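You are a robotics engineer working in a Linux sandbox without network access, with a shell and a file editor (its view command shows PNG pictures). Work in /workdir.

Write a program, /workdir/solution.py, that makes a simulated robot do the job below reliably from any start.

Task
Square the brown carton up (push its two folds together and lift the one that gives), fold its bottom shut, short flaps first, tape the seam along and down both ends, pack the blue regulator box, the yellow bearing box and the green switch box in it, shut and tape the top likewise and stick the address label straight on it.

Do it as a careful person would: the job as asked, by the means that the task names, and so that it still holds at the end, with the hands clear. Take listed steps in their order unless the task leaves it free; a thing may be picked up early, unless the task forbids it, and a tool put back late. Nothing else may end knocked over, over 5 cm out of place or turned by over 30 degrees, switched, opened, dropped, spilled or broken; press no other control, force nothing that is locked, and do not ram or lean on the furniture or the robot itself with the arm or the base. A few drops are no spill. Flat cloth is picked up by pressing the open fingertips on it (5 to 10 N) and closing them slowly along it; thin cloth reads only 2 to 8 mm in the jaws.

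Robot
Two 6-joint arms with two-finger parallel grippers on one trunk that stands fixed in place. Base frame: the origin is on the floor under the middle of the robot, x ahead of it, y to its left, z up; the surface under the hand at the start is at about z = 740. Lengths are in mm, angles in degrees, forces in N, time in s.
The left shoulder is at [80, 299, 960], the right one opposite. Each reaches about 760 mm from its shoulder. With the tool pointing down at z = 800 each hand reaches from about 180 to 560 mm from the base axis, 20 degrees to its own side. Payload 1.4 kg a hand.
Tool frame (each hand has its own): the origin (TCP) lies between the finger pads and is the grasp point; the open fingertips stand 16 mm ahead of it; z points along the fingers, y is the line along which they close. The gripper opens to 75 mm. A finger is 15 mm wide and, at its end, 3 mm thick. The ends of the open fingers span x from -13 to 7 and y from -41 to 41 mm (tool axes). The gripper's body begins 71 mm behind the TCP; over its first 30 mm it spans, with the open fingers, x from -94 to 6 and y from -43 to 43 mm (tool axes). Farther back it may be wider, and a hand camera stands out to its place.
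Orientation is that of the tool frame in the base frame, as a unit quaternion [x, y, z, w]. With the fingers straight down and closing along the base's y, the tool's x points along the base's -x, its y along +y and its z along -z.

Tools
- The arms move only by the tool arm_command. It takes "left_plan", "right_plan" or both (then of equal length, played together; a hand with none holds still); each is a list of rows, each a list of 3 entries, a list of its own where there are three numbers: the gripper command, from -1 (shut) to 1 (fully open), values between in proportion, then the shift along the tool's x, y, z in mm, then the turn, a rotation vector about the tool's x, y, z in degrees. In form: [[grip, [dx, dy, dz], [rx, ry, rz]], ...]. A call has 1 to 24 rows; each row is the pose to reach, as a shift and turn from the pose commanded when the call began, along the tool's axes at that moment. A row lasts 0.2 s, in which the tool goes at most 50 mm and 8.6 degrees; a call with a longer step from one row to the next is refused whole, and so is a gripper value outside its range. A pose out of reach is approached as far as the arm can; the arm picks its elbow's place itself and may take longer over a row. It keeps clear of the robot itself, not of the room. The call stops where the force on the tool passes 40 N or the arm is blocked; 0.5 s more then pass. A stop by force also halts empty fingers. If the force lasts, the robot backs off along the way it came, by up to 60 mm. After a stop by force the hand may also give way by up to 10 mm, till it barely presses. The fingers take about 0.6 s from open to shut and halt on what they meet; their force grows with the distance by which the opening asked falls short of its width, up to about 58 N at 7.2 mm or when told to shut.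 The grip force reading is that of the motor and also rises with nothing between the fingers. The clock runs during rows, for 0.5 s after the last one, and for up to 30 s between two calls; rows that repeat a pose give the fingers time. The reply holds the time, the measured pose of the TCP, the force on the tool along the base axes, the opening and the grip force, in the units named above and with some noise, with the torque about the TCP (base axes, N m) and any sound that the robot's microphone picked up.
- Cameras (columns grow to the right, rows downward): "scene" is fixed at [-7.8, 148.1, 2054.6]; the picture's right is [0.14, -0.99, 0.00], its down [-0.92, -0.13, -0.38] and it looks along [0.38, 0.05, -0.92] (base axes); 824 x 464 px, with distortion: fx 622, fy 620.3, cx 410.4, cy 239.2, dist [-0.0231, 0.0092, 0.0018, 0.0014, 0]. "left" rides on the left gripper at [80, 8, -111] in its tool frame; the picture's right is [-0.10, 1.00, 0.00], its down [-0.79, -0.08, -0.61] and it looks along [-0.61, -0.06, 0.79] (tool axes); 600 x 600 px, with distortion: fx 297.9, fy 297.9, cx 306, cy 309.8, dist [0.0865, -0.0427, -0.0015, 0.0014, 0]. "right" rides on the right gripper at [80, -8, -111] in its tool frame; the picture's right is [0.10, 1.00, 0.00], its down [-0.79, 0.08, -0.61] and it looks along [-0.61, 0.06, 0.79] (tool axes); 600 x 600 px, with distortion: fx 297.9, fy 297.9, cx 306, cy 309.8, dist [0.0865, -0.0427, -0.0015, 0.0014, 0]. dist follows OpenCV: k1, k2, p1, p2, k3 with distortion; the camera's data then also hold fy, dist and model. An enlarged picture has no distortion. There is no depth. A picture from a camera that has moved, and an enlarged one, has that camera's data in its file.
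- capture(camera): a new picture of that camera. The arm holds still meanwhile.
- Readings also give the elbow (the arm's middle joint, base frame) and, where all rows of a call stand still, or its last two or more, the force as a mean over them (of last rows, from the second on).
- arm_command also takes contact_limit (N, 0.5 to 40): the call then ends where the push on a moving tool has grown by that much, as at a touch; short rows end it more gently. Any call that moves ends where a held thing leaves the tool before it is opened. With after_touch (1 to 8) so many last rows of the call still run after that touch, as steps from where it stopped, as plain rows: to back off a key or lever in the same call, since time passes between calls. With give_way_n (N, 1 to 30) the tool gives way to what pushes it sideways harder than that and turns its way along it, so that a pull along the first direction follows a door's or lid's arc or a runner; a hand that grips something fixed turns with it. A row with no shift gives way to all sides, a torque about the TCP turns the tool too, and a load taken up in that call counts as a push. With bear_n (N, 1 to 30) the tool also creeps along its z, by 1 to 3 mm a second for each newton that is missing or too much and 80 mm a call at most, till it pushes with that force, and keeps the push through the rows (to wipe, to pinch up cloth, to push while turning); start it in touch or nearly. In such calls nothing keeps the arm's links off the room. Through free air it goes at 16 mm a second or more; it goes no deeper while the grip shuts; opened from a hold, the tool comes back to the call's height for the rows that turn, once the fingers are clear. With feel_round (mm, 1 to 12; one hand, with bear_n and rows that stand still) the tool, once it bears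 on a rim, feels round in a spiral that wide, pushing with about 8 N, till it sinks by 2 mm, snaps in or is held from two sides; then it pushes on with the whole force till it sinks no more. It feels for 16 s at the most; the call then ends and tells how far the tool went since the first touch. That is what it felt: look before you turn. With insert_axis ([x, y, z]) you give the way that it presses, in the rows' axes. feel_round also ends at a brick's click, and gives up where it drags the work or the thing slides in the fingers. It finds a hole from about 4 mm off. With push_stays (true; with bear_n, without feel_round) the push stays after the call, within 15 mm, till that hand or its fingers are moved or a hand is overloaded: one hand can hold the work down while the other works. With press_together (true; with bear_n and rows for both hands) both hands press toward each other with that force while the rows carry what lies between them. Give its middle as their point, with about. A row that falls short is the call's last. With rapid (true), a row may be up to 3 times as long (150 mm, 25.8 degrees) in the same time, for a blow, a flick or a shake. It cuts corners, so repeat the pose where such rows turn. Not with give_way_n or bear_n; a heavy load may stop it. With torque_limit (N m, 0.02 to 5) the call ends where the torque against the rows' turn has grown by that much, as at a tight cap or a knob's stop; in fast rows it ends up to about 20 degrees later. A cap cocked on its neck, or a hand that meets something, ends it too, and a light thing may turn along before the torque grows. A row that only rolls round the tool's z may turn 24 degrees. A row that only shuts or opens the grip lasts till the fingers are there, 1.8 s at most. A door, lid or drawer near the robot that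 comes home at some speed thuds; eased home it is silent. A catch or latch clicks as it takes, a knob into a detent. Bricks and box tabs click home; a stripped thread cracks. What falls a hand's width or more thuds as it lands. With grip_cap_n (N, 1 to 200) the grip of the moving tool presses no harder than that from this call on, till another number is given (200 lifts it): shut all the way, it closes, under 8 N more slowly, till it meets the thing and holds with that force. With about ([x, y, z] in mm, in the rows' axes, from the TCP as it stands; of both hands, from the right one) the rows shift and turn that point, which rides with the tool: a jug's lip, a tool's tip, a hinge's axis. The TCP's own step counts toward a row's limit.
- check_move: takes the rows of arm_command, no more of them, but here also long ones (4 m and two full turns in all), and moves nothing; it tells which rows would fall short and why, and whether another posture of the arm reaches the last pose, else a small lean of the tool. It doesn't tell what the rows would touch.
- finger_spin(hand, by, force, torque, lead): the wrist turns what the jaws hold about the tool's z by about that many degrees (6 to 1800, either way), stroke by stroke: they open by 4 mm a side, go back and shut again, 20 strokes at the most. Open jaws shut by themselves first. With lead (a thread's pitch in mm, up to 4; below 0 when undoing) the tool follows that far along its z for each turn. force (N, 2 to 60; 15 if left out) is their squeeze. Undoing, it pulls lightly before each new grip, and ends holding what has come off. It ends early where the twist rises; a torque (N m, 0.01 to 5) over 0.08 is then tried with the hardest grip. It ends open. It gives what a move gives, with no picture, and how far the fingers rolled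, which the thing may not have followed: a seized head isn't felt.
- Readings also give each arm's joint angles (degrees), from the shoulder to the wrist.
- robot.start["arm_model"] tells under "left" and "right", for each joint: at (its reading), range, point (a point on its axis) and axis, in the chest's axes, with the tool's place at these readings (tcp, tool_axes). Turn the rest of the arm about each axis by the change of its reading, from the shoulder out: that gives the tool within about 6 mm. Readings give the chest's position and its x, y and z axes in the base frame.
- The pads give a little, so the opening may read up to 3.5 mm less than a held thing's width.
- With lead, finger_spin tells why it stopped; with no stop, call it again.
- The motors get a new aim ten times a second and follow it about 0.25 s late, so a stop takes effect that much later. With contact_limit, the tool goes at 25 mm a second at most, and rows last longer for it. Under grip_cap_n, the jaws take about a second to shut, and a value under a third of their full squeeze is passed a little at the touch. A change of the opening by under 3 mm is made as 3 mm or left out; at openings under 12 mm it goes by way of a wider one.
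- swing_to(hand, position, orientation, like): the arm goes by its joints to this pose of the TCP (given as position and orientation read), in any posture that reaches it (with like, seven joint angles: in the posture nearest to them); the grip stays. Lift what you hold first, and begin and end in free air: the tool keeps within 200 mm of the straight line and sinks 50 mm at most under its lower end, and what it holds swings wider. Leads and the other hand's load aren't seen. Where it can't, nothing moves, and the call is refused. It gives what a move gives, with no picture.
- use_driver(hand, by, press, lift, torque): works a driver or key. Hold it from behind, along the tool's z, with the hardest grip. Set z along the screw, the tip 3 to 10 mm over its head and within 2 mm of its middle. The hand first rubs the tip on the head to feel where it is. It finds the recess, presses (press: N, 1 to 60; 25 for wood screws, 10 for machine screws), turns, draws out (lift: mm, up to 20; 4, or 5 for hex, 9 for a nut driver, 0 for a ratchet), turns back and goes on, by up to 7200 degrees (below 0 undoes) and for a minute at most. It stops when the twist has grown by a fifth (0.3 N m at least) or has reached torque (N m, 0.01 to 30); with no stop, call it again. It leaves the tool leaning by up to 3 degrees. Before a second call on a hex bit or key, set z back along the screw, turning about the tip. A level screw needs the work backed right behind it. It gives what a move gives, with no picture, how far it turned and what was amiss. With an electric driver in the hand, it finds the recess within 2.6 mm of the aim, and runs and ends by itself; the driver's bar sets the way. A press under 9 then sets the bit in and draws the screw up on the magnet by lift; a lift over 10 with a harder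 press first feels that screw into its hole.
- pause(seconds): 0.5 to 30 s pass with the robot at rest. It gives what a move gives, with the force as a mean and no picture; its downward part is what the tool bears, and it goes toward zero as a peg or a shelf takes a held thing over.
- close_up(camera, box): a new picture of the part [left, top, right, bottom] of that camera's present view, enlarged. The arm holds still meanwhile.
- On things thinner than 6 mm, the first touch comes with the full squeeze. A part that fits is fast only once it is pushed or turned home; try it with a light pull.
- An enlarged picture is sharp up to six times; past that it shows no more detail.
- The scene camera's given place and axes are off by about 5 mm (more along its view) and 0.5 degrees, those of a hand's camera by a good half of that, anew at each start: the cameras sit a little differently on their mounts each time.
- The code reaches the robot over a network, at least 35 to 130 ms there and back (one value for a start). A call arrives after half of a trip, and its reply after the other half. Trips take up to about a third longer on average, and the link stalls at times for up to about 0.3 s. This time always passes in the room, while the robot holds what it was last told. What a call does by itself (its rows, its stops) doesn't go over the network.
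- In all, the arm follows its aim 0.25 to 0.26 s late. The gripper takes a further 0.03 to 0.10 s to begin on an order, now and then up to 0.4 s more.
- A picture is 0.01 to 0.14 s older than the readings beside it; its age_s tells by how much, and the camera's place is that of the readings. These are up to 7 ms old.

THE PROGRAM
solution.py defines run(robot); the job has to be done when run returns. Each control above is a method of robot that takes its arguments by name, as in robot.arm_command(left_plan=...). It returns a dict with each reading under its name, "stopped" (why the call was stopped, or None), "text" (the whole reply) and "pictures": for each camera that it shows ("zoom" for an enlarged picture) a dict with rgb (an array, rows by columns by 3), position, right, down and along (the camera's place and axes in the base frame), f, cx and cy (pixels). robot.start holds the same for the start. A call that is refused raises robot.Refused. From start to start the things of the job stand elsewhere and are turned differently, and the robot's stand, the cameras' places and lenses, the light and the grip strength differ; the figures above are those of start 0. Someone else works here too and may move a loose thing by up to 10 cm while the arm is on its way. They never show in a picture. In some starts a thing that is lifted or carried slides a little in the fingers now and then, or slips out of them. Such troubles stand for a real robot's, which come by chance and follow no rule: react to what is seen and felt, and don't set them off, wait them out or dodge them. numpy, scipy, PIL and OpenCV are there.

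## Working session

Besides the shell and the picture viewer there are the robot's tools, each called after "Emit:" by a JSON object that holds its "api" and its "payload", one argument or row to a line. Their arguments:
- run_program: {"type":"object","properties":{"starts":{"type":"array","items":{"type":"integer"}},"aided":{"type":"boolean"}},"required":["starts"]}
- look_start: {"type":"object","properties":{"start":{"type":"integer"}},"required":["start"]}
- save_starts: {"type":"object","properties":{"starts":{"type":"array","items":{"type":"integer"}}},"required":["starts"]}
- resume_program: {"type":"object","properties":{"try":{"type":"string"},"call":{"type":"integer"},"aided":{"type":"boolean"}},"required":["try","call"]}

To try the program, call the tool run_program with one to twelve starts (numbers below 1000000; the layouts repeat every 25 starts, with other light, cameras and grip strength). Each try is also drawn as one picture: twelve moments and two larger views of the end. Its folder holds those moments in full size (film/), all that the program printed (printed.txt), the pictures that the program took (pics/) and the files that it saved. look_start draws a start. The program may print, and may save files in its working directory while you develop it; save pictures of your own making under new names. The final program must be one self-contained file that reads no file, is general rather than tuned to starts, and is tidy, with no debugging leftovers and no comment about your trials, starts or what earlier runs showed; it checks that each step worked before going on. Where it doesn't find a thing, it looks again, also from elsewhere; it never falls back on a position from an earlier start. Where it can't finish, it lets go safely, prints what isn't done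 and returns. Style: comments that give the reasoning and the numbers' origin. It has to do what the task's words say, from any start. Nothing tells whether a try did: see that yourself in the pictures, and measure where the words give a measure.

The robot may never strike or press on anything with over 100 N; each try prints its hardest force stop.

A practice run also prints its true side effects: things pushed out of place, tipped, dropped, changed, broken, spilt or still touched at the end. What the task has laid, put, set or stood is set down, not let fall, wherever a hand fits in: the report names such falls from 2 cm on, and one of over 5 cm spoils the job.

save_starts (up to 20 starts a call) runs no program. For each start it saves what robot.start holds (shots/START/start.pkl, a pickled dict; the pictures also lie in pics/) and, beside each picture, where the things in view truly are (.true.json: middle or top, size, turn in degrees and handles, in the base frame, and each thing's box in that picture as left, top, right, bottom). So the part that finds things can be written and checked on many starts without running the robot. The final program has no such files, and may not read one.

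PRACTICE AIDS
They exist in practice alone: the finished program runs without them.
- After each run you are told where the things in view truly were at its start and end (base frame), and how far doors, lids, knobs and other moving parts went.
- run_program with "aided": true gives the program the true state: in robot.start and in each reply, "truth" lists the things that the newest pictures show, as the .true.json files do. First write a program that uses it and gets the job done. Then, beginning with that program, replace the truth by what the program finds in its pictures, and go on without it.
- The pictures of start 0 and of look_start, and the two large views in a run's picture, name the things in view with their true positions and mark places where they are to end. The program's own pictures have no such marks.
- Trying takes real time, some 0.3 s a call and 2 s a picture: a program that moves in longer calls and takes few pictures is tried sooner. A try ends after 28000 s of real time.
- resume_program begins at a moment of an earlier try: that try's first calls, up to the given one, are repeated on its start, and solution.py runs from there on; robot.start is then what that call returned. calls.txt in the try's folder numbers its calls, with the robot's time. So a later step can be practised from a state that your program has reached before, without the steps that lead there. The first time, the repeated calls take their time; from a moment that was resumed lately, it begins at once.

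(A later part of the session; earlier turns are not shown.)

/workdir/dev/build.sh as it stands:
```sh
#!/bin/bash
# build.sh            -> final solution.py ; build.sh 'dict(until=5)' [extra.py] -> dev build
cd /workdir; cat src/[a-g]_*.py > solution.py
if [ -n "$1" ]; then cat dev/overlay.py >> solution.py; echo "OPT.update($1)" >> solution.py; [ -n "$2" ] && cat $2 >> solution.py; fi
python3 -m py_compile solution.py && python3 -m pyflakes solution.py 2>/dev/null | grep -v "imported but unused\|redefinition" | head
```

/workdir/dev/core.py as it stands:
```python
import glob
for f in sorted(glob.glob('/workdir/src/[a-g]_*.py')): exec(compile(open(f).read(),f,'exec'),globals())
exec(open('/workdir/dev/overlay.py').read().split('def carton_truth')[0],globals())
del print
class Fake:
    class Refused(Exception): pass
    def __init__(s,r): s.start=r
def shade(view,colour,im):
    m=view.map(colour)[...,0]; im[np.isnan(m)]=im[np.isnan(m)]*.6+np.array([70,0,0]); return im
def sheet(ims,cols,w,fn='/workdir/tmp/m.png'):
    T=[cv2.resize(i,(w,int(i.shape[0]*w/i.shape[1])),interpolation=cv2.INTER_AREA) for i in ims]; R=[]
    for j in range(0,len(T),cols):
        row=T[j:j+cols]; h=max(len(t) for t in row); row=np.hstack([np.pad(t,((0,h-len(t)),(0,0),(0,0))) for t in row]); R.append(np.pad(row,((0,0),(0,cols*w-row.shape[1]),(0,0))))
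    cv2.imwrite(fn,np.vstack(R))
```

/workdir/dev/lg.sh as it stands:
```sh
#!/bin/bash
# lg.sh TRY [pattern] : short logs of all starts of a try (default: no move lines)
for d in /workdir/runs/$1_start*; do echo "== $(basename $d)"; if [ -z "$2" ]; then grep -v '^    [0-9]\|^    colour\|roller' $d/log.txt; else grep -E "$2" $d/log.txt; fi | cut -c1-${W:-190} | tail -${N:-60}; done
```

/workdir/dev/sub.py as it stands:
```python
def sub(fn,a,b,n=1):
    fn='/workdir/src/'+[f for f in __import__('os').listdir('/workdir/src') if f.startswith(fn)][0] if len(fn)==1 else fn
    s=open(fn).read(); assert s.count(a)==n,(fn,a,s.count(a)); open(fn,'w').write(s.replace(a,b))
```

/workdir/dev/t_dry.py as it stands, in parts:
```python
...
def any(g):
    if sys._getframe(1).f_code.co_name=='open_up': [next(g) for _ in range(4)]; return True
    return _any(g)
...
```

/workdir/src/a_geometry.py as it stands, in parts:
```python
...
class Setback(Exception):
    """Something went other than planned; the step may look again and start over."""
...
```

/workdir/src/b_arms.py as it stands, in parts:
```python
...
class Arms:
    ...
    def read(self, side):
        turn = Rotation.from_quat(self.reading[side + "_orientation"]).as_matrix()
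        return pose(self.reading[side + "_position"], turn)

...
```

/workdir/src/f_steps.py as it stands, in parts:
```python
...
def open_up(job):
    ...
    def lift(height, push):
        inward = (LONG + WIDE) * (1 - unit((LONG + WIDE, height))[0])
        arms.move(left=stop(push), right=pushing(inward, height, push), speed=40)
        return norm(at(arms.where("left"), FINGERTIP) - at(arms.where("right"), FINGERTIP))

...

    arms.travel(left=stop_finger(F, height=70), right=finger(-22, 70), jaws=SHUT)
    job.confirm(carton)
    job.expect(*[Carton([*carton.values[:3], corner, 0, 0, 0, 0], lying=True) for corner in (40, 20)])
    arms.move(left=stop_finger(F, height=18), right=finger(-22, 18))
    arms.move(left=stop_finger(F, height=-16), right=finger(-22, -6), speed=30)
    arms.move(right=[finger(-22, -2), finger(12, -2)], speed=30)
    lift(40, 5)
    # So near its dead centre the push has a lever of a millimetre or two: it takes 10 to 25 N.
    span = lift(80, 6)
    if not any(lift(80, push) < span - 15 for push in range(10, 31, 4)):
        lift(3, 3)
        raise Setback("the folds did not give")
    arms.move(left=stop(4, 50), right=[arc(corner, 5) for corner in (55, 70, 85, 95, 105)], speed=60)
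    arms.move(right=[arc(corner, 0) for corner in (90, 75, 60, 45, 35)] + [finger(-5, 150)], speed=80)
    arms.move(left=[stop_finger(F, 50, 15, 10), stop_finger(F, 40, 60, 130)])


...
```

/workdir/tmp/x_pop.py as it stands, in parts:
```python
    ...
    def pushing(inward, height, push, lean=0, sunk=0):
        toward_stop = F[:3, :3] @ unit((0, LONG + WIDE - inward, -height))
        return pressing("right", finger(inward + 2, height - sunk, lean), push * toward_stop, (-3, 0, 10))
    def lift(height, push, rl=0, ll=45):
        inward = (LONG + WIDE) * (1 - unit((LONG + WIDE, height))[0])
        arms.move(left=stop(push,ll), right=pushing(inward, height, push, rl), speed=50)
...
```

Emit:
{"api": "resume_program", "payload": {
  "try": "069_start0",
  "call": 106,
  "aided": true
}}

```text
start 0: the program ran to its end; ended at 243 s after 104 calls; force stops 0; side effects: none; picture: runs/072_start0/film.png
truly, at the start (base frame, mm): blue regulator box middle [582.0, 418.0, 760.0], turned 102.0 degrees; brown carton inside top [410.0, 175.0, 828.0], turned -90.0 degrees; yellow bearing box middle [358.0, 490.0, 755.0], turned -133.0 degrees; green switch box middle [677.0, 339.0, 757.0], turned 87.0 degrees; address label middle [690.0, -60.0, 815.0], turned -90.0 degrees; brown carton back bottom flap middle [361.0, 5.0, 752.0], turned to 0.0 degrees (shut 90.0, open 0.0); brown carton back wall middle [455.0, 5.0, 752.0], turned to 178.0 degrees (shut 90.0, open 0.0); brown carton left bottom flap middle [365.0, 210.0, 749.0], turned to 0.0 degrees (shut 90.0, open 0.0); brown carton front bottom flap middle [361.0, 175.0, 742.0], turned to 0.0 degrees (shut 90.0, open 0.0); brown carton left wall middle [455.0, 210.0, 749.0], turned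 to 2.0 degrees (shut 90.0, open 0.0); brown carton back top flap middle [549.0, 5.0, 752.0], turned to 0.0 degrees (shut 90.0, open 0.0); red tape gun middle [499.0, -246.0, 769.0], turned 10.0 degrees; brown carton left top flap middle [545.0, 210.0, 749.0], turned to 0.0 degrees (shut 90.0, open 0.0); brown carton front top flap middle [549.0, 175.0, 742.0], turned to 0.0 degrees (shut 90.0, open 0.0)
truly, at the end (base frame, mm): brown carton middle [443.0, 34.0, 742.0], turned -87.0 degrees; blue regulator box middle [582.0, 418.0, 760.0], turned 102.0 degrees; brown carton inside top [398.0, 32.0, 828.0], turned -87.0 degrees; yellow bearing box middle [358.0, 490.0, 755.0], turned -133.0 degrees; green switch box middle [677.0, 339.0, 757.0], turned 87.0 degrees; address label middle [690.0, -60.0, 815.0], turned -90.0 degrees; brown carton back wall middle [451.0, -136.0, 752.0], turned to 178.0 degrees (shut 90.0, open 0.0); brown carton left wall middle [441.0, 69.0, 749.0], turned to 2.0 degrees (shut 90.0, open 0.0); brown carton back bottom flap middle [357.0, -140.0, 751.0], turned to 0.1 degrees (shut 90.0, open 0.0); brown carton back top flap middle [545.0, -132.0, 751.0], turned to 0.1 degrees (shut 90.0, open 0.0); brown carton left bottom flap middle [351.0, 65.0, 749.0], turned to 0.0 degrees (shut 90.0, open 0.0); brown carton left top flap middle [531.0, 73.0, 749.0], turned to 0.0 degrees (shut 90.0, open 0.0); brown carton front bottom flap middle [349.0, 29.0, 742.0], turned to 0.0 degrees (shut 90.0, open 0.0); brown carton front top flap middle [537.0, 38.0, 742.0], turned to 0.0 degrees (shut 90.0, open 0.0); red tape gun middle [450.0, -465.0, 769.0], turned -88.0 degrees; label feeder middle [716.0, -60.0, 777.0], turned -90.0 degrees
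truly, parts that move: brown carton back bottom flap turns from 90 (shut) to 0 (open) degrees: 0 at the start, 0 to 0.1 on the way, 0.1 at the end; brown carton back wall turns from 90 (shut) to 0 (open) degrees: 178 at the start, 167.1 to 178 on the way, 178 at the end; brown carton left bottom flap turns from 90 (shut) to 0 (open) degrees: 0 at the start, 0 to 0 on the way, 0 at the end; brown carton front bottom flap turns from 90 (shut) to 0 (open) degrees: 0 at the start, 0 to 0.1 on the way, 0 at the end; brown carton left wall turns from 90 (shut) to 0 (open) degrees: 2 at the start, 2 to 12.9 on the way, 2 at the end; brown carton back top flap turns from 90 (shut) to 0 (open) degrees: 0 at the start, 0 to 0.1 on the way, 0.1 at the end; brown carton left top flap turns from 90 (shut) to 0 (open) degrees: 0 at the start, 0 to 0 on the way, 0 at the end; brown carton front top flap turns from 90 (shut) to 0 (open) degrees: 0 at the start, 0 to 0 on the way, 0 at the end
```

```bash
cd /workdir && W=215 dev/lg.sh 072 'VAR|##|!!|Err'
```

```text
== 072_start0
VAR 35 0 45 2.0(z775,l1) 2.0(z775,l2) 2.0(z775,l2) 2.0(z775,l3) 11.9(z775,l3) [445.0, -97.0, 781.0]
VAR 35 -8 45 5.7(z779,l-5) 5.7(z778,l-5) 5.8(z778,l-5) 12.9(z779,l-4) [448.0, -96.0, 784.0]
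VAR 35 -16 45 5.9(z778,l-13) 5.9(z778,l-13) 6.3(z778,l-12) 12.3(z778,l-12) [449.0, -96.0, 782.0]
VAR 35 8 45 5.7(z773,l9) 5.7(z772,l9) 5.7(z773,l10) 11.1(z773,l10) [444.0, -97.0, 778.0]
VAR 35 -8 60 5.5(z778,l-5) 5.5(z779,l-5) 6.4(z778,l-4) 12.7(z779,l-4) [449.0, -96.0, 783.0]
VAR 35 -8 30 6.1(z779,l-6) 6.1(z779,l-6) 6.2(z779,l-5) 12.9(z779,l-5) [449.0, -97.0, 784.0]
VAR 35 -8 15 6.0(z779,l-6) 6.0(z779,l-5) 6.0(z779,l-5) 12.5(z778,l-5) [448.0, -98.0, 782.0]
VAR 35 -8 45 2.0(z777,l-3) 2.0(z780,l1) 2.0(z781,l6) 2.0(z786,l11) 2.0(z788,l15) [451.0, -136.0, 751.0]
VAR 35 0 45 2.0(z775,l4) 2.0(z777,l9) 2.0(z780,l13) 2.0(z785,l17) 2.0(z790,l21) [451.0, -136.0, 752.0]
```

```bash
cd /workdir && python3 - <<'E'
exec(open('dev/sub.py').read())
sub('f','''right=pushing(inward, height, push), speed=40)''','''right=pushing(inward, height, push, -5), speed=50)''')
sub('f','''    # So near its dead centre the push has a lever of a millimetre or two: it takes 10 to 25 N.
    span = lift(80, 6)
    if not any(lift(80, push) < span - 15 for push in range(10, 31, 4)):
        lift(3, 3)
        raise Setback("the folds did not give")
''','''    for push in (24, 32):
        span = lift(40, 10)
        # So near its dead centre it takes about 20 N, and more if the finger meets the lower
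        # layer first. Hence the fold is lifted only just off the table till it gives.
        lift(40, push)
        lift(80, 20)
        if lift(110, 10) < span - 12:  # open by 40 degrees, the folds are 24 mm nearer
            break
    else:
        lift(3, 3)
        raise Setback("the folds did not give")
''')
E
dev/build.sh 'dict(strict=1)'; python3 dev/t_dry.py 0 2>&1 | tail -12 | cut -c1-160
```

```text
open_up: the folds did not give
room left 7:square_up:231 0
margin left 8:stand_up:283 (np.float64(1.2), array([ 61.,  29.,  56.,  87., 121., -16.]))
room left 10:look:87 -30
room left 13:look:87 2
room left 16:pack:645 -15
room left 17:pack:645 -1
room left 20:look:87 -31
room left 22:fold_long_flap:440 1
arms 26:stick_label:709 -16
robot time 1229.2
```

Emit:
{"api": "run_program", "payload": {
  "starts": [1,13,16],
  "aided": true
}}

```text
start 1: the program ran to its end; ended at 921 s after 507 calls; force stops 0; side effects: none; picture: runs/073_start1/film.png
truly, at the start (base frame, mm): brown carton middle [351.0, 210.0, 742.0], turned -91.0 degrees; blue regulator box middle [467.0, 409.0, 760.0], turned -72.0 degrees; brown carton inside top [306.0, 211.0, 828.0], turned -91.0 degrees; yellow bearing box middle [567.0, 297.0, 755.0], turned 8.0 degrees; green switch box middle [505.0, 523.0, 757.0], turned 108.0 degrees; address label middle [685.0, -66.0, 815.0], turned -86.0 degrees; brown carton back bottom flap middle [252.0, 43.0, 752.0], turned to 0.0 degrees (shut 90.0, open 0.0); brown carton back wall middle [346.0, 40.0, 752.0], turned to 178.0 degrees (shut 90.0, open 0.0); brown carton back top flap middle [440.0, 38.0, 752.0], turned to 0.0 degrees (shut 90.0, open 0.0); brown carton front bottom flap middle [257.0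, 213.0, 742.0], turned to 0.0 degrees (shut 90.0, open 0.0); brown carton left bottom flap middle [262.0, 248.0, 749.0], turned to 0.0 degrees (shut 90.0, open 0.0); brown carton left wall middle [351.0, 245.0, 749.0], turned to 2.0 degrees (shut 90.0, open 0.0); brown carton front top flap middle [444.0, 208.0, 742.0], turned to 0.0 degrees (shut 90.0, open 0.0); boxed table fan middle [455.0, 725.0, 820.0], turned -90.0 degrees; brown carton left top flap middle [441.0, 243.0, 749.0], turned to 0.0 degrees (shut 90.0, open 0.0); red tape gun middle [430.0, -204.0, 769.0], turned 10.0 degrees
truly, at the end (base frame, mm): brown carton middle [319.0, 107.0, 792.0], turned 90.0 degrees; blue regulator box middle [374.0, 106.0, 766.0], turned -90.0 degrees; brown carton inside top [405.0, 108.0, 748.0], turned 90.0 degrees; yellow bearing box middle [568.0, 297.0, 755.0], turned 9.0 degrees; green switch box middle [505.0, 523.0, 757.0], turned 108.0 degrees; address label middle [685.0, -66.0, 815.0], turned -86.0 degrees; brown carton right top flap middle [404.0, 229.0, 882.0], turned to 1.4 degrees (shut 90.0, open 0.0); brown carton right wall middle [405.0, 230.0, 792.0], turned to 89.8 degrees (shut 90.0, open 0.0); brown carton back top flap middle [492.0, 109.0, 886.0], turned to 0.6 degrees (shut 90.0, open 0.0); brown carton right bottom flap middle [405.0, 187.0, 746.0], turned to 90.0 degrees (shut 90.0, open 0.0); brown carton back wall middle [492.0, 109.0, 792.0], turned to 90.2 degrees (shut 90.0, open 0.0); brown carton front top flap middle [319.0, 107.0, 886.0], turned to 1.2 degrees (shut 90.0, open 0.0); leaflet middle [755.0, 316.0, 873.0], turned -90.0 degrees; brown carton left top flap middle [406.0, -15.0, 882.0], turned to -1.5 degrees (shut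 90.0, open 0.0); brown carton back bottom flap middle [449.0, 109.0, 742.0], turned to 90.2 degrees (shut 90.0, open 0.0); brown carton front bottom flap middle [362.0, 107.0, 742.0], turned to 90.3 degrees (shut 90.0, open 0.0)
truly, parts that move: brown carton back bottom flap turns from 90 (shut) to 0 (open) degrees: 0 at the start, -13.1 to 90.4 on the way, 90.2 at the end; brown carton back wall turns from 90 (shut) to 0 (open) degrees: 178 at the start, 45 to 178 on the way, 90.2 at the end; brown carton back top flap turns from 90 (shut) to 0 (open) degrees: 0 at the start, -0.9 to 2.9 on the way, 0.6 at the end; brown carton front bottom flap turns from 90 (shut) to 0 (open) degrees: 0 at the start, 0 to 90.4 on the way, 90.3 at the end; brown carton left bottom flap turns from 90 (shut) to 0 (open) degrees: 0 at the start, -0.1 to 152.5 on the way, 90 at the end; brown carton left wall turns from 90 (shut) to 0 (open) degrees: 2 at the start, 2 to 135 on the way, 89.8 at the end; brown carton front top flap turns from 90 (shut) to 0 (open) degrees: 0 at the start, 0 to 9.1 on the way, 1.2 at the end; brown carton left top flap turns from 90 (shut) to 0 (open) degrees: 0 at the start, -2.3 to 1.9 on the way, -1.5 at the end
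pack: the blue regulator box is not to be seen

start 13: the program ran to its end; ended at 953 s after 513 calls; force stops 0; side effects: none; picture: runs/073_start13/film.png
truly, at the start (base frame, mm): brown carton middle [454.0, 168.0, 742.0], turned -81.0 degrees; blue regulator box middle [299.0, 330.0, 760.0], turned -7.0 degrees; brown carton inside top [410.0, 161.0, 828.0], turned -81.0 degrees; yellow bearing box middle [342.0, 458.0, 755.0], turned -66.0 degrees; green switch box middle [424.0, 339.0, 757.0], turned -6.0 degrees; address label middle [725.0, -47.0, 815.0], turned -98.0 degrees; brown carton back bottom flap middle [388.0, -15.0, 752.0], turned to 0.0 degrees (shut 90.0, open 0.0); brown carton right bottom flap middle [397.0, -49.0, 745.0], turned to -0.0 degrees (shut 90.0, open 0.0); brown carton left bottom flap middle [360.0, 188.0, 749.0], turned to 0.0 degrees (shut 90.0, open 0.0); brown carton front bottom flap middle [361.0, 153.0, 742.0], turned to 0.0 degrees (shut 90.0, open 0.0); brown carton left wall middle [449.0, 203.0, 749.0], turned to 2.0 degrees (shut 90.0, open 0.0); brown carton back wall middle [481.0, 0.0, 752.0], turned to 178.0 degrees (shut 90.0, open 0.0); brown carton right wall middle [486.0, -35.0, 745.0], turned to 2.0 degrees (shut 90.0, open 0.0); brown carton left top flap middle [537.0, 217.0, 749.0], turned to 0.0 degrees (shut 90.0, open 0.0); red tape gun middle [409.0, -246.0, 769.0], turned 5.0 degrees; brown carton front top flap middle [547.0, 182.0, 742.0], turned to 0.0 degrees (shut 90.0, open 0.0)
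truly, at the end (base frame, mm): brown carton middle [353.0, -77.0, 876.0], turned -72.0 degrees; blue regulator box middle [299.0, 330.0, 760.0], turned -7.0 degrees; brown carton inside top [435.0, -50.0, 921.0], turned -72.0 degrees; green switch box middle [424.0, 339.0, 757.0], turned -6.0 degrees; address label middle [725.0, -47.0, 815.0], turned -98.0 degrees; red tape gun middle [446.0, -465.0, 769.0], turned -89.0 degrees; brown carton right wall middle [473.0, -166.0, 876.0], turned to 89.4 degrees (shut 90.0, open 0.0); brown carton left wall middle [398.0, 65.0, 876.0], turned to 89.4 degrees (shut 90.0, open 0.0); brown carton right top flap middle [473.0, -166.0, 787.0], turned to -0.0 degrees (shut 90.0, open 0.0); brown carton left bottom flap middle [411.0, 24.0, 921.0], turned to 92.6 degrees (shut 90.0, open 0.0); brown carton right bottom flap middle [460.0, -125.0, 922.0], turned to 91.7 degrees (shut 90.0, open 0.0); orange work shirt middle [702.0, -508.0, 784.0], its own corners (two of the hem, then the upper outer ends) [[710.0, -602.0, 743.0], [683.0, -498.0, 742.0], [831.0, -589.0, 752.0], [643.0, -577.0, 741.0]], the middle of its top edge [734.0, -398.0, 744.0], 12% lying open; brown carton left top flap middle [398.0, 65.0, 787.0], turned to 0.0 degrees (shut 90.0, open 0.0); brown carton front bottom flap middle [394.0, -63.0, 927.0], turned to 90.4 degrees (shut 90.0, open 0.0); brown carton front top flap middle [353.0, -76.0, 783.0], turned to 0.7 degrees (shut 90.0, open 0.0); brown carton back bottom flap middle [478.0, -38.0, 927.0], turned to 90.3 degrees (shut 90.0, open 0.0)
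truly, parts that move: brown carton back bottom flap turns from 90 (shut) to 0 (open) degrees: 0 at the start, -13 to 90.4 on the way, 90.3 at the end; brown carton right bottom flap turns from 90 (shut) to 0 (open) degrees: -0 at the start, -0 to 150.5 on the way, 91.7 at the end; brown carton left bottom flap turns from 90 (shut) to 0 (open) degrees: 0 at the start, 0 to 153.3 on the way, 92.6 at the end; brown carton front bottom flap turns from 90 (shut) to 0 (open) degrees: 0 at the start, 0 to 90.5 on the way, 90.4 at the end; brown carton left wall turns from 90 (shut) to 0 (open) degrees: 2 at the start, 2 to 135 on the way, 89.4 at the end; brown carton back wall turns from 90 (shut) to 0 (open) degrees: 178 at the start, 45 to 178 on the way, 90.6 at the end; brown carton right wall turns from 90 (shut) to 0 (open) degrees: 2 at the start, 2 to 135 on the way, 89.4 at the end; brown carton left top flap turns from 90 (shut) to 0 (open) degrees: 0 at the start, 0 to 0 on the way, 0 at the end
UNFINISHED tape

start 16: the program ran to its end; ended at 981 s after 520 calls; force stops 0; side effects: none; picture: runs/073_start16/film.png
truly, at the start (base frame, mm): brown carton middle [505.0, 225.0, 742.0], turned -90.0 degrees; blue regulator box middle [698.0, 502.0, 760.0], turned -147.0 degrees; brown carton inside top [460.0, 225.0, 828.0], turned -90.0 degrees; yellow bearing box middle [546.0, 391.0, 755.0], turned -114.0 degrees; green switch box middle [712.0, 397.0, 757.0], turned -68.0 degrees; address label middle [740.0, -10.0, 815.0], turned -90.0 degrees; brown carton back bottom flap middle [411.0, 55.0, 752.0], turned to 0.0 degrees (shut 90.0, open 0.0); brown carton right bottom flap middle [415.0, 20.0, 745.0], turned to -0.0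 degrees (shut 90.0, open 0.0); brown carton back wall middle [505.0, 55.0, 752.0], turned to 178.0 degrees (shut 90.0, open 0.0); brown carton front bottom flap middle [411.0, 225.0, 742.0], turned to 0.0 degrees (shut 90.0, open 0.0); brown carton left bottom flap middle [415.0, 260.0, 749.0], turned to 0.0 degrees (shut 90.0, open 0.0); dustpan middle [-40.0, 710.0, 832.0], turned 90.0 degrees; brown carton back top flap middle [599.0, 55.0, 752.0], turned to 0.0 degrees (shut 90.0, open 0.0); red tape gun middle [549.0, -196.0, 769.0], turned 10.0 degrees; brown carton left wall middle [505.0, 260.0, 749.0], turned to 2.0 degrees (shut 90.0, open 0.0)
truly, at the end (base frame, mm): brown carton middle [316.0, 92.0, 792.0], turned 89.0 degrees; blue regulator box middle [368.0, 88.0, 766.0], turned 90.0 degrees; brown carton inside top [403.0, 90.0, 748.0], turned 89.0 degrees; yellow bearing box middle [546.0, 391.0, 755.0], turned -114.0 degrees; green switch box middle [712.0, 397.0, 757.0], turned -68.0 degrees; address label middle [740.0, -10.0, 815.0], turned -90.0 degrees; brown carton right top flap middle [406.0, 211.0, 882.0], turned to 1.4 degrees (shut 90.0, open 0.0); brown carton right wall middle [406.0, 212.0, 792.0], turned to 90.1 degrees (shut 90.0, open 0.0); brown carton back top flap middle [489.0, 88.0, 886.0], turned to 0.5 degrees (shut 90.0, open 0.0); brown carton right bottom flap middle [405.0, 168.0, 746.0], turned to 90.0 degrees (shut 90.0, open 0.0); brown carton back wall middle [490.0, 88.0, 792.0], turned to 89.9 degrees (shut 90.0, open 0.0); brown carton front top flap middle [317.0, 92.0, 886.0], turned to 1.2 degrees (shut 90.0, open 0.0); brown carton back bottom flap middle [447.0, 89.0, 742.0], turned to 90.2 degrees (shut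 90.0, open 0.0); brown carton left top flap middle [400.0, -33.0, 882.0], turned to -1.5 degrees (shut 90.0, open 0.0); brown carton front bottom flap middle [359.0, 91.0, 742.0], turned to 90.3 degrees (shut 90.0, open 0.0); brown carton left wall middle [400.0, -32.0, 792.0], turned to 90.1 degrees (shut 90.0, open 0.0)
truly, parts that move: brown carton back bottom flap turns from 90 (shut) to 0 (open) degrees: 0 at the start, -12.9 to 90.4 on the way, 90.2 at the end; brown carton right bottom flap turns from 90 (shut) to 0 (open) degrees: -0 at the start, -0 to 149.4 on the way, 90 at the end; brown carton back wall turns from 90 (shut) to 0 (open) degrees: 178 at the start, 45 to 178 on the way, 89.9 at the end; brown carton front bottom flap turns from 90 (shut) to 0 (open) degrees: 0 at the start, -1.3 to 90.4 on the way, 90.3 at the end; brown carton left bottom flap turns from 90 (shut) to 0 (open) degrees: 0 at the start, 0 to 153.5 on the way, 90 at the end; brown carton back top flap turns from 90 (shut) to 0 (open) degrees: 0 at the start, -0.8 to 2.6 on the way, 0.5 at the end; brown carton left wall turns from 90 (shut) to 0 (open) degrees: 2 at the start, 2 to 135 on the way, 90.1 at the end; brown carton left top flap turns from 90 (shut) to 0 (open) degrees: 0 at the start, -1.7 to 2.6 on the way, -1.5 at the end
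pack: the blue regulator box is not to be seen
```

```bash
cd /workdir && for s in 1 16; do echo == $s; sed -n '/\[14\]/,$p' runs/073_start$s/log.txt | grep -v "^    [0-9]* \(place\|look\)" | sed 's/TRUE mid/T/' | cut -c1-150 | tail -$([ $s = 1 ] && echo 42 || echo 32); done; echo == 13; grep -E "tape|roller|##|!!" runs/073_start13/log.txt | grep -v "heard: rip$\|rip, rip$" | cut -c1-100 | tr '\n' ';' | tr -s ' ' | cut -c1-2600
```

```text
== 1
STEP 435 t=799 [15] tumble  #1
  see 439 Carton(lying)#0 slr s=0.93 [465.2 -12.3   0.7  90.3  -0.1   0.6  -0.4  -0.6] (1.1s) T[472.   -3.  828.5] front[472.0, -3.0, 742.0] tilt0 yaw
    440 tumble:1457 l tip[409 143 943] e[ 1 -1  4] r[-0 -1 -0] F[-0  1  2] o0.0 | r tip[ 411 -169  943] e[-0 -1  5] r[-0 -1  0] F[-0 -2  2] o0.0
  see 443 Carton(lying)#0 slr s=0.95 [465.3 -12.3   0.6  90.4   0.7  -1.2   0.2  -1.7] (0.7s) T[472.   -3.  828.5] front[472.0, -3.0, 742.0] tilt0 yaw
    444 tumble:1460 l tip[411 126 845] e[ 3 -2  6] r[-0 -1 -0] F[0 1 4] o0.0 | r tip[ 414 -153  843] e[3 0 4] r[-0 -1  0] F[ 0 -0  2] o0.0
    445 tumble:1462 l tip[408 109 844] e[ 11  29 -14] r[5 1 7] F[-0  8  1] o0.0 | r tip[ 412 -134  844] e[ 17 -27 -10] r[-5 -1 -7] F[-1 -8  3] o0.0
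    446 tumble:1463 l tip[405 109 907] e[  2  29 -17] r[ 8 -0  2] F[-5  7 -1] o0.0 | r tip[ 407 -134  906] e[  5 -28 -19] r[-8 -1 -2] F[-5 -7 -1] o0.0
    447 tumble:1464 l tip[464 108 843] e[  7  32 -21] r[6 1 4] F[ 6  8 -2] o0.0 | r tip[ 466 -133  842] e[ 10 -33 -21] r[-6  0 -4] F[ 7 -9 -2] o0.0
    448 tumble:1466 l tip[463 137 840] e[-1 -2 -5] r[-0  1  0] F[ 3 -0 -2] o0.0 | r tip[ 465 -161  839] e[-2  2 -6] r[0 1 0] F[-0  0 -2] o0.0
    449 tumble:1467 l tip[462 152 938] e[-2 -2 -7] r[0 1 0] F[-3 -0 -2] o0.0 | r tip[ 467 -177  939] e[ 0  1 -7] r[-0  1  0] F[-1  0 -2] o0.0
STEP 450 t=825 [15] tumble  #2
  see 454 Carton#0 slr s=0.84 [450.2 -13.1   0.3  90.1   1.9   0.2   0.7   1.1] (1.0s) T[459.  -4. 792.] front[372.0, -6.0, 792.0] tilt90 yaw91 in[459
STEP 455 t=834 [16] pack [-32, 7] #0
  see 459 Carton#0 slr s=0.89 [451.5 -11.2   0.2  90.3   1.1   0.4   2.3   0.5] (0.7s) T[459.  -4. 792.] front[372.0, -6.0, 792.0] tilt90 yaw91 in[459
STEP 465 t=850 [16] place [395, 100, 0] #1
  see 470 Carton#0 slr s=0.94 [399.   99.3  -0.1  90.    1.7   0.6   0.3   1.1] (1.2s) T[405. 108. 792.] front[318.0, 107.0, 792.0] tilt90 yaw91 in[40
    471 pack:1728 l tip[490 378 910] e[ 0 -0  3] r[-0 -1 -0] F[-11  -2  -3] o0.0
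  see 473 Box#0 sl s=0.61 [473.8 402.2 -72. ] (0.3s) TRUE [467.0, 409.0, 760.0] yaw-72 tilt0
    474 grip:1169 l tip[473 400 796] e[-2  1 -4] r[-0  1  1] F[ 4  0 -0] o75.0
  see 476 Box#0 sl s=0.79 [465.7 396.5 -72.8] (0.4s) TRUE [467.0, 409.0, 760.0] yaw-72 tilt0
    477 grip:1173 l tip[469 394 756] e[2 1 6] r[ 0 -1  0] F[2 1 2] o75.0
    478 grip:1173 l tip[466 394 749] e[2 1 6] r[ 0 -1  0] F[ 0 -0  1] o75.0
    479 grip:1174 l tip[466 393 748] e[1 0 4] r[ 0 -1  0] F[-0 -0  1] o54.8
    480 pack:1735 l tip[462 393 790] e[ -4  -1 -10] r[-0  1  0] F[-2 -0 -3] o54.8
    481 pack:1743 l tip[366  97 958] e[1 1 2] r[-0 -0 -0] F[ 4 -3  2] o54.8
  see 483 Carton#0 sr s=0.91 [398.2 100.3  -0.4  90.4   1.8   0.5  -0.2   0.5] (0.5s) T[405. 108. 792.] front[318.0, 107.0, 792.0] tilt90 yaw91 in[405
    484 pack:1745 l tip[365  94 777] e[-0 -2  3] r[-1 -1 -0] F[-1  0  1] o54.8
    485 pack:1746 l tip[369  92 765] e[ 4 -4  6] r[-1 -1 -0] F[-1 -0  1] o54.8
    486 let_go:1075 l tip[368  93 764] e[ 3 -3  5] r[-1 -1 -0] F[-1  1  1] o61.8
    487 pack:1749 l tip[365  96 951] e[ 1 -0 -5] r[ 0  1 -0] F[ 3 -1 -2] o61.8
STEP 488 t=892 [16] pack [-32, 7] #1
  see 492 Carton#0 slr s=0.94 [399.3  99.2  -0.3  90.    1.2   0.7   0.4  -1.8] (0.7s) T[405.5 108.  792. ] front[319.0, 107.0, 792.0] tilt90 yaw90 in
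    493 pack:1728 l tip[490 378 912] e[0 0 4] r[-0 -0 -0] F[-12  -3  -2] o61.8
  see 495 Box#0 sl s=0.00 [500. 350.   0.] (0.6s) TRUE [374.0, 106.0, 766.0] yaw-90 tilt3
    496 find:1036 l tip[487 325 920] e[ 1 -0 -5] r[-0  1  1] F[ 7 -1  2] o61.8
  see 498 Box#0 sl s=0.00 [500. 350.   0.] (0.7s) TRUE [374.0, 106.0, 766.0] yaw-90 tilt3
    499 find:1036 l tip[473 354 921] e[ 1  0 -5] r[ 0  1 -1] F[10  2  1] o61.8
  see 501 Box#0 sl s=0.00 [500. 350.   0.] (0.7s) TRUE [374.0, 106.0, 766.0] yaw-90 tilt3
    503 find:1036 l tip[473 340 922] e[-1  0 -4] r[-0  1  0] F[-4 -1 -2] o61.8
  see 505 Box#0 sl s=0.00 [500. 350.   0.] (0.7s) TRUE [374.0, 106.0, 766.0] yaw-90 tilt3
  ## pack: the blue regulator box is not to be seen
STOPPED
== 16
STEP 473 t=902 [16] pack [-32, 7] #1
  see 477 Carton#0 slr s=0.75 [394.6 101.1   0.5  90.1   8.6  -3.5   2.   -0.2] (0.8s) T[403.  90. 792.] front[316.0, 92.0, 792.0] tilt90 yaw89 in[403
    478 pack:1728 l tip[489 380 911] e[-0  2  4] r[ 0 -0 -0] F[-7 -1 -2] o74.9
  see 480 Box#0 sl s=0.35 [359.3 344.5  -6.3] (0.8s) TRUE [396.0, 331.0, 760.0] yaw-180 tilt0
    481 find:1036 l tip[486 327 920] e[-0  1 -5] r[-1  1  1] F[-2 -0 -3] o74.9
  see 483 Box#0 sl s=0.30 [365.7 340.5   2. ] (0.7s) TRUE [396.0, 331.0, 760.0] yaw-180 tilt0
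    484 find:1036 l tip[472 353 922] e[-0 -1 -4] r[ 0  1 -0] F[6 0 1] o74.9
  see 486 Box#0 sl s=0.92 [387.4 343.6   2. ] (0.5s) TRUE [396.0, 331.0, 760.0] yaw-180 tilt0
    487 grip:1169 l tip[392 344 804] e[ 1 -0  4] r[-0 -0  0] F[-0  1  1] o74.9
  see 489 Box#0 sl s=0.90 [386.6 340.7   1.9] (0.4s) TRUE [396.0, 331.0, 760.0] yaw-180 tilt0
    490 grip:1173 l tip[393 341 756] e[ 4 -0  6] r[-0 -0  0] F[-1  1  3] o74.9
    491 grip:1173 l tip[390 340 750] e[ 4 -1  6] r[-0 -0  0] F[1 1 2] o74.9
    492 grip:1174 l tip[388 340 748] e[ 2 -1  4] r[-0 -0  0] F[-1 -0  1] o54.7
    493 pack:1735 l tip[387 341 794] e[-3  0 -6] r[-0  1  0] F[-0 -1 -3] o54.7
    494 pack:1743 l tip[360  96 960] e[-0 -2  4] r[-0 -1  0] F[ 0  0 -1] o54.7
  see 496 Carton#0 sr s=0.75 [396.3 101.6  -0.8  90.1   2.7  -1.3   3.   -1. ] (0.4s) T[403.  90. 792.] front[316.0, 92.0, 792.0] tilt90 yaw89 in[403.
    497 pack:1745 l tip[362  94 778] e[ 1 -4  4] r[-1 -1  0] F[-2 -0  1] o54.7
    498 pack:1746 l tip[364  92 765] e[ 3 -6  6] r[-1 -1  0] F[-1 -1  1] o54.7
    499 let_go:1075 l tip[362  94 764] e[ 1 -4  5] r[-0 -1  0] F[-3  0  1] o61.9
    500 pack:1749 l tip[360  99 950] e[ 0  1 -6] r[ 0  1 -0] F[ 0 -0 -2] o61.9
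STEP 501 t=950 [16] pack [-32, 7] #2
  see 505 Carton#0 slr s=0.73 [394.7 101.3   0.5  90.2   6.7  -3.3   1.9  -3. ] (1.9s) T[403.  90. 792.] front[316.0, 92.0, 792.0] tilt90 yaw89 in[403
    506 pack:1728 l tip[489 378 911] e[-0 -0  3] r[-0 -1 -0] F[-10  -2  -3] o61.9
  see 508 Box#0 sl s=0.00 [500. 350.   0.] (0.7s) TRUE [368.0, 88.0, 766.0] yaw90 tilt3
    509 find:1036 l tip[486 327 920] e[-0  1 -6] r[-0  1  0] F[ 2 -0  1] o61.9
  see 511 Box#0 sl s=0.00 [500. 350.   0.] (0.7s) TRUE [368.0, 88.0, 766.0] yaw90 tilt3
    512 find:1036 l tip[473 353 922] e[ 0 -1 -4] r[ 0  1 -0] F[9 2 2] o61.9
  see 514 Box#0 sl s=0.00 [500. 350.   0.] (0.7s) TRUE [368.0, 88.0, 766.0] yaw90 tilt3
    516 find:1036 l tip[473 339 924] e[-1 -1 -2] r[-0  0  1] F[ 1  0 -0] o61.9
  see 518 Box#0 sl s=0.00 [500. 350.   0.] (0.5s) TRUE [368.0, 88.0, 766.0] yaw90 tilt3
  ## pack: the blue regulator box is not to be seen
STOPPED
== 13
 !! 173 the right forearm leant on something, up to 4 N;STEP 232 t=442 [13] tape #0; colour tape 0.0; colour tape 0.0; colour tape 0.0; tape [False, False, False]; roller [ 2.7 -178.9 21.7]; roller [ 3.6 -163.5 -57.5]; roller [ 2.3 -128.7 -60.5]; roller [ -2.9 -128.5 -19.8]; roller [ -2. -129.2 -13.6]; roller [ -1.5 -129.7 -6.2]; roller [ 0. -129.7 1.5]; roller [ 1.1 -120.6 12.8]; roller [ 1.1 -42.6 13.3]; roller [ 0.9 -42.3 13.5]; roller [ 1. -42.2 13.5]; roller [ 1.8 97.6 15.6]; !! 286 heard: rip, snap; roller [ -2.6 138.6 -9. ]; roller [ 5.2 2.4 75.6];STEP 293 t=552 [13] tape #1; colour tape 0.0; colour tape 0.94; colour tape 0.0; tape [False, np.True_, False]; roller [ 2.6 -177.8 23. ]; roller [ 3.8 -163.2 -56.1]; roller [ 2. -128.4 -60.7]; roller [ -2.5 -128.4 -20.7]; roller [ -2.1 -129. -12.8]; roller [ -1.6 -129.3 -7.8]; roller [ -0.3 -129.7 -0.7]; roller [ 1.2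 -118.6 13.5]; roller [ 0.2 -41.8 13. ]; roller [ 0.9 -41.1 13.2]; roller [ 0.4 -41.1 13.2]; roller [ 1.7 99.2 15.4]; !! 333 heard: rip, snap; roller [ -4. 137.9 -12.5]; roller [ 8.3 2.4 76.6];STEP 340 t=638 [13] tape #2; colour tape 0.0; colour tape 0.94; colour tape 0.0; tape [False, np.True_, False]; roller [ 2.9 -177.7 21.5]; roller [ 4.5 -163.3 -58.2]; roller [ 2. -128. -60.5]; roller [ -2.3 -128.3 -19.4]; roller [ -1.6 -128.9 -13.2]; roller [ -1.5 -129.3 -6.5]; roller [ -0.1 -129.5 0.8]; roller [ 0.3 -121.7 11.9]; roller [ 0.8 -41.6 14.3]; roller [ 0.9 -41.2 14.5]; roller [ 0.8 -41.2 14.5]; roller [ 2.6 99.2 16.1]; !! 396 heard: rip, snap; roller [ -2. 140.1 -8.3]; roller [ 7.5 3.1 76.5];STEP 403 t=752 [13] tape #3; colour tape 0.0; colour tape 0.94; colour tape 0.0; tape [False, np.True_, False]; roller [ 4. -177. 22.8]; roller [ 3.9 -163.1 -56. ]; roller [ 1. -128.6 -61.4]; roller [ -2. -129.1 -20.6]; roller [ -1.8 -129.5 -14.5]; roller [ -0.9 -130. -6.9]; roller [ -0.4 -130.3 -0.1]; roller [ 1.7 -121.1 12.8]; roller [ 1.4 -41.1 13.7]; roller [ 1.3 -40.7 13.9]; roller [ 1.4 -40.6 13.9]; roller [ 1.4 98.4 16. ]; !! 443 heard: rip, snap; roller [ -2.7 139.7 -8.9]; roller [ 7.1 1.7 78.1];STEP 450 t=838 [13] tape #4; colour tape 0.0; colour tape 0.95; colour tape 0.0; tape [False, np.True_, False]; roller [ 2. -177. 22.]; roller [ 3.4 -162.3 -58.7]; roller [ 2.8 -129.1 -61.9]; roller [ -2.1 -128.6 -20.9]; roller [ -1.4 -129.3 -14.2]; roller [ -0.8 -129.9 -8.8]; roller [ -1. -130.1 -0.5]; roller [ 0.1 -122.7 11.3]; roller [ 1.7 -40.8 14.2]; roller [ 1.6 -40.4 14.4]; roller [ 1.6 -39.9 14.3]; roller [ 2.9 99.7 16.2]; !! 506 heard: rip, snap; roller [ -2. 140.9 -7.9]; roller [ 6.4 1.1 76.2]
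```

```bash
cd /workdir && grep -A1 "STEP 293" runs/073_start13/log.txt | cut -c1-100; ls runs/073_start13/v029*.pkl; grep calibrated runs/073*/log.txt | cut -c1-260;  python3 dev/again.py -s 073_start13/v0297 073_start1/v0492 073_start16/v0505 073_start16/v0480
```

```text
STEP 293 t=552 [13] tape  #1
    294 look:1049 r tip[ 289 -254 1029] e[ 2 -3 -0] r[-0 -0  0] F[ 2 -2  3] o50.0
runs/073_start13/v0297.pkl
runs/073_start13/v0299.pkl
runs/073_start1/log.txt:  calibrated s=0.92 [343.7 198.4  -2.1] [-2.4 -3.3 -7.3 -0.2  0.5 -0.7] [-1.9 -1.2 -5.   0.3  0.1  0.1  0.3 -0.7  1.6 -0.7 -1.9  1.4] [ 1.5 -3.5  4.4 -0.1 -0.3 -0.2 -0.3 -0.1  0.3  2.6  2.4 -1.6]
runs/073_start1/log.txt:  calibrated s=0.94 [439.6  52.9  -0.7] [-1.2 -3.7 -7.9  0.   0.5 -1. ] [-1.8 -1.3 -4.6  0.3 -0.   0.1  0.4 -0.7  1.5 -0.6 -1.7  1.4] [ 1.6 -3.3  4.4  0.  -0.3 -0.2 -0.3 -0.2  0.5  2.5  2.3 -1.2]
runs/073_start13/log.txt:  calibrated s=0.89 [446.6 160.5   8.3] [-3.5  2.9  0.4  0.3  0.3  0.2] [ 0.3  0.8  2.2  0.1  0.2  0.1  0.6 -0.6  1.1  0.2 -0.3  2.3] [-0.7  0.8  0.6 -0.1  0.1  0.1 -1.7 -0.6  0.8  2.6 -1.9  0. ]
runs/073_start13/log.txt:  calibrated s=0.93 [444.   50.1   1.9] [-6.4 11.6  0.   0.   0.1  0. ] [ 0.1  1.   2.7  0.1  0.2  0.2  0.5 -0.6  1.   0.3 -0.3  2.4] [-0.7  1.   0.3 -0.1  0.1  0.  -1.7 -0.3  0.8  2.4 -2.   0.1]
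runs/073_start16/log.txt:  calibrated s=0.93 [498.1 231.9   1.5] [-1.6 -0.7 -1.6 -0.4  0.4  1.1] [-2.6  2.5  0.8  0.1 -0.   0.2 -0.7  0.2 -0.   1.8  0.9 -1.7] [ 1.1 -3.2 -0.6 -0.2 -0.2 -0.2  1.  -1.5  0.5 -1.5 -0.6  0. ]
runs/073_start16/log.txt:  calibrated s=0.89 [440.3  62.5   2.8] [-2.   0.5 -2.  -0.2  0.5  1.4] [-2.9  2.1  1.7  0.   0.1  0.2 -1.2 -0.5  1.   1.5  1.  -1.9] [ 1.2 -3.2  1.6 -0.2 -0.2 -0.2  1.6 -1.6  1.2 -2.6 -0.8  0.6]
/073_start13/v0297.pkl Carton 0 0.91 [423.9 -59.5  15.9  89.6  90.2  90.   90.   90. ] 0.9s
s/073_start1/v0492.pkl Carton 0 0.94 [399.3  99.2  -0.3  90.    1.2   0.7   0.4  -1.8] 0.5s
/073_start16/v0505.pkl Carton 0 0.73 [394.7 101.3   0.5  90.2   6.7  -3.3   1.9  -3. ] 1.5s
/073_start16/v0480.pkl Box 0 0.35 [359.3 344.5  -6.3] 0.6s
```

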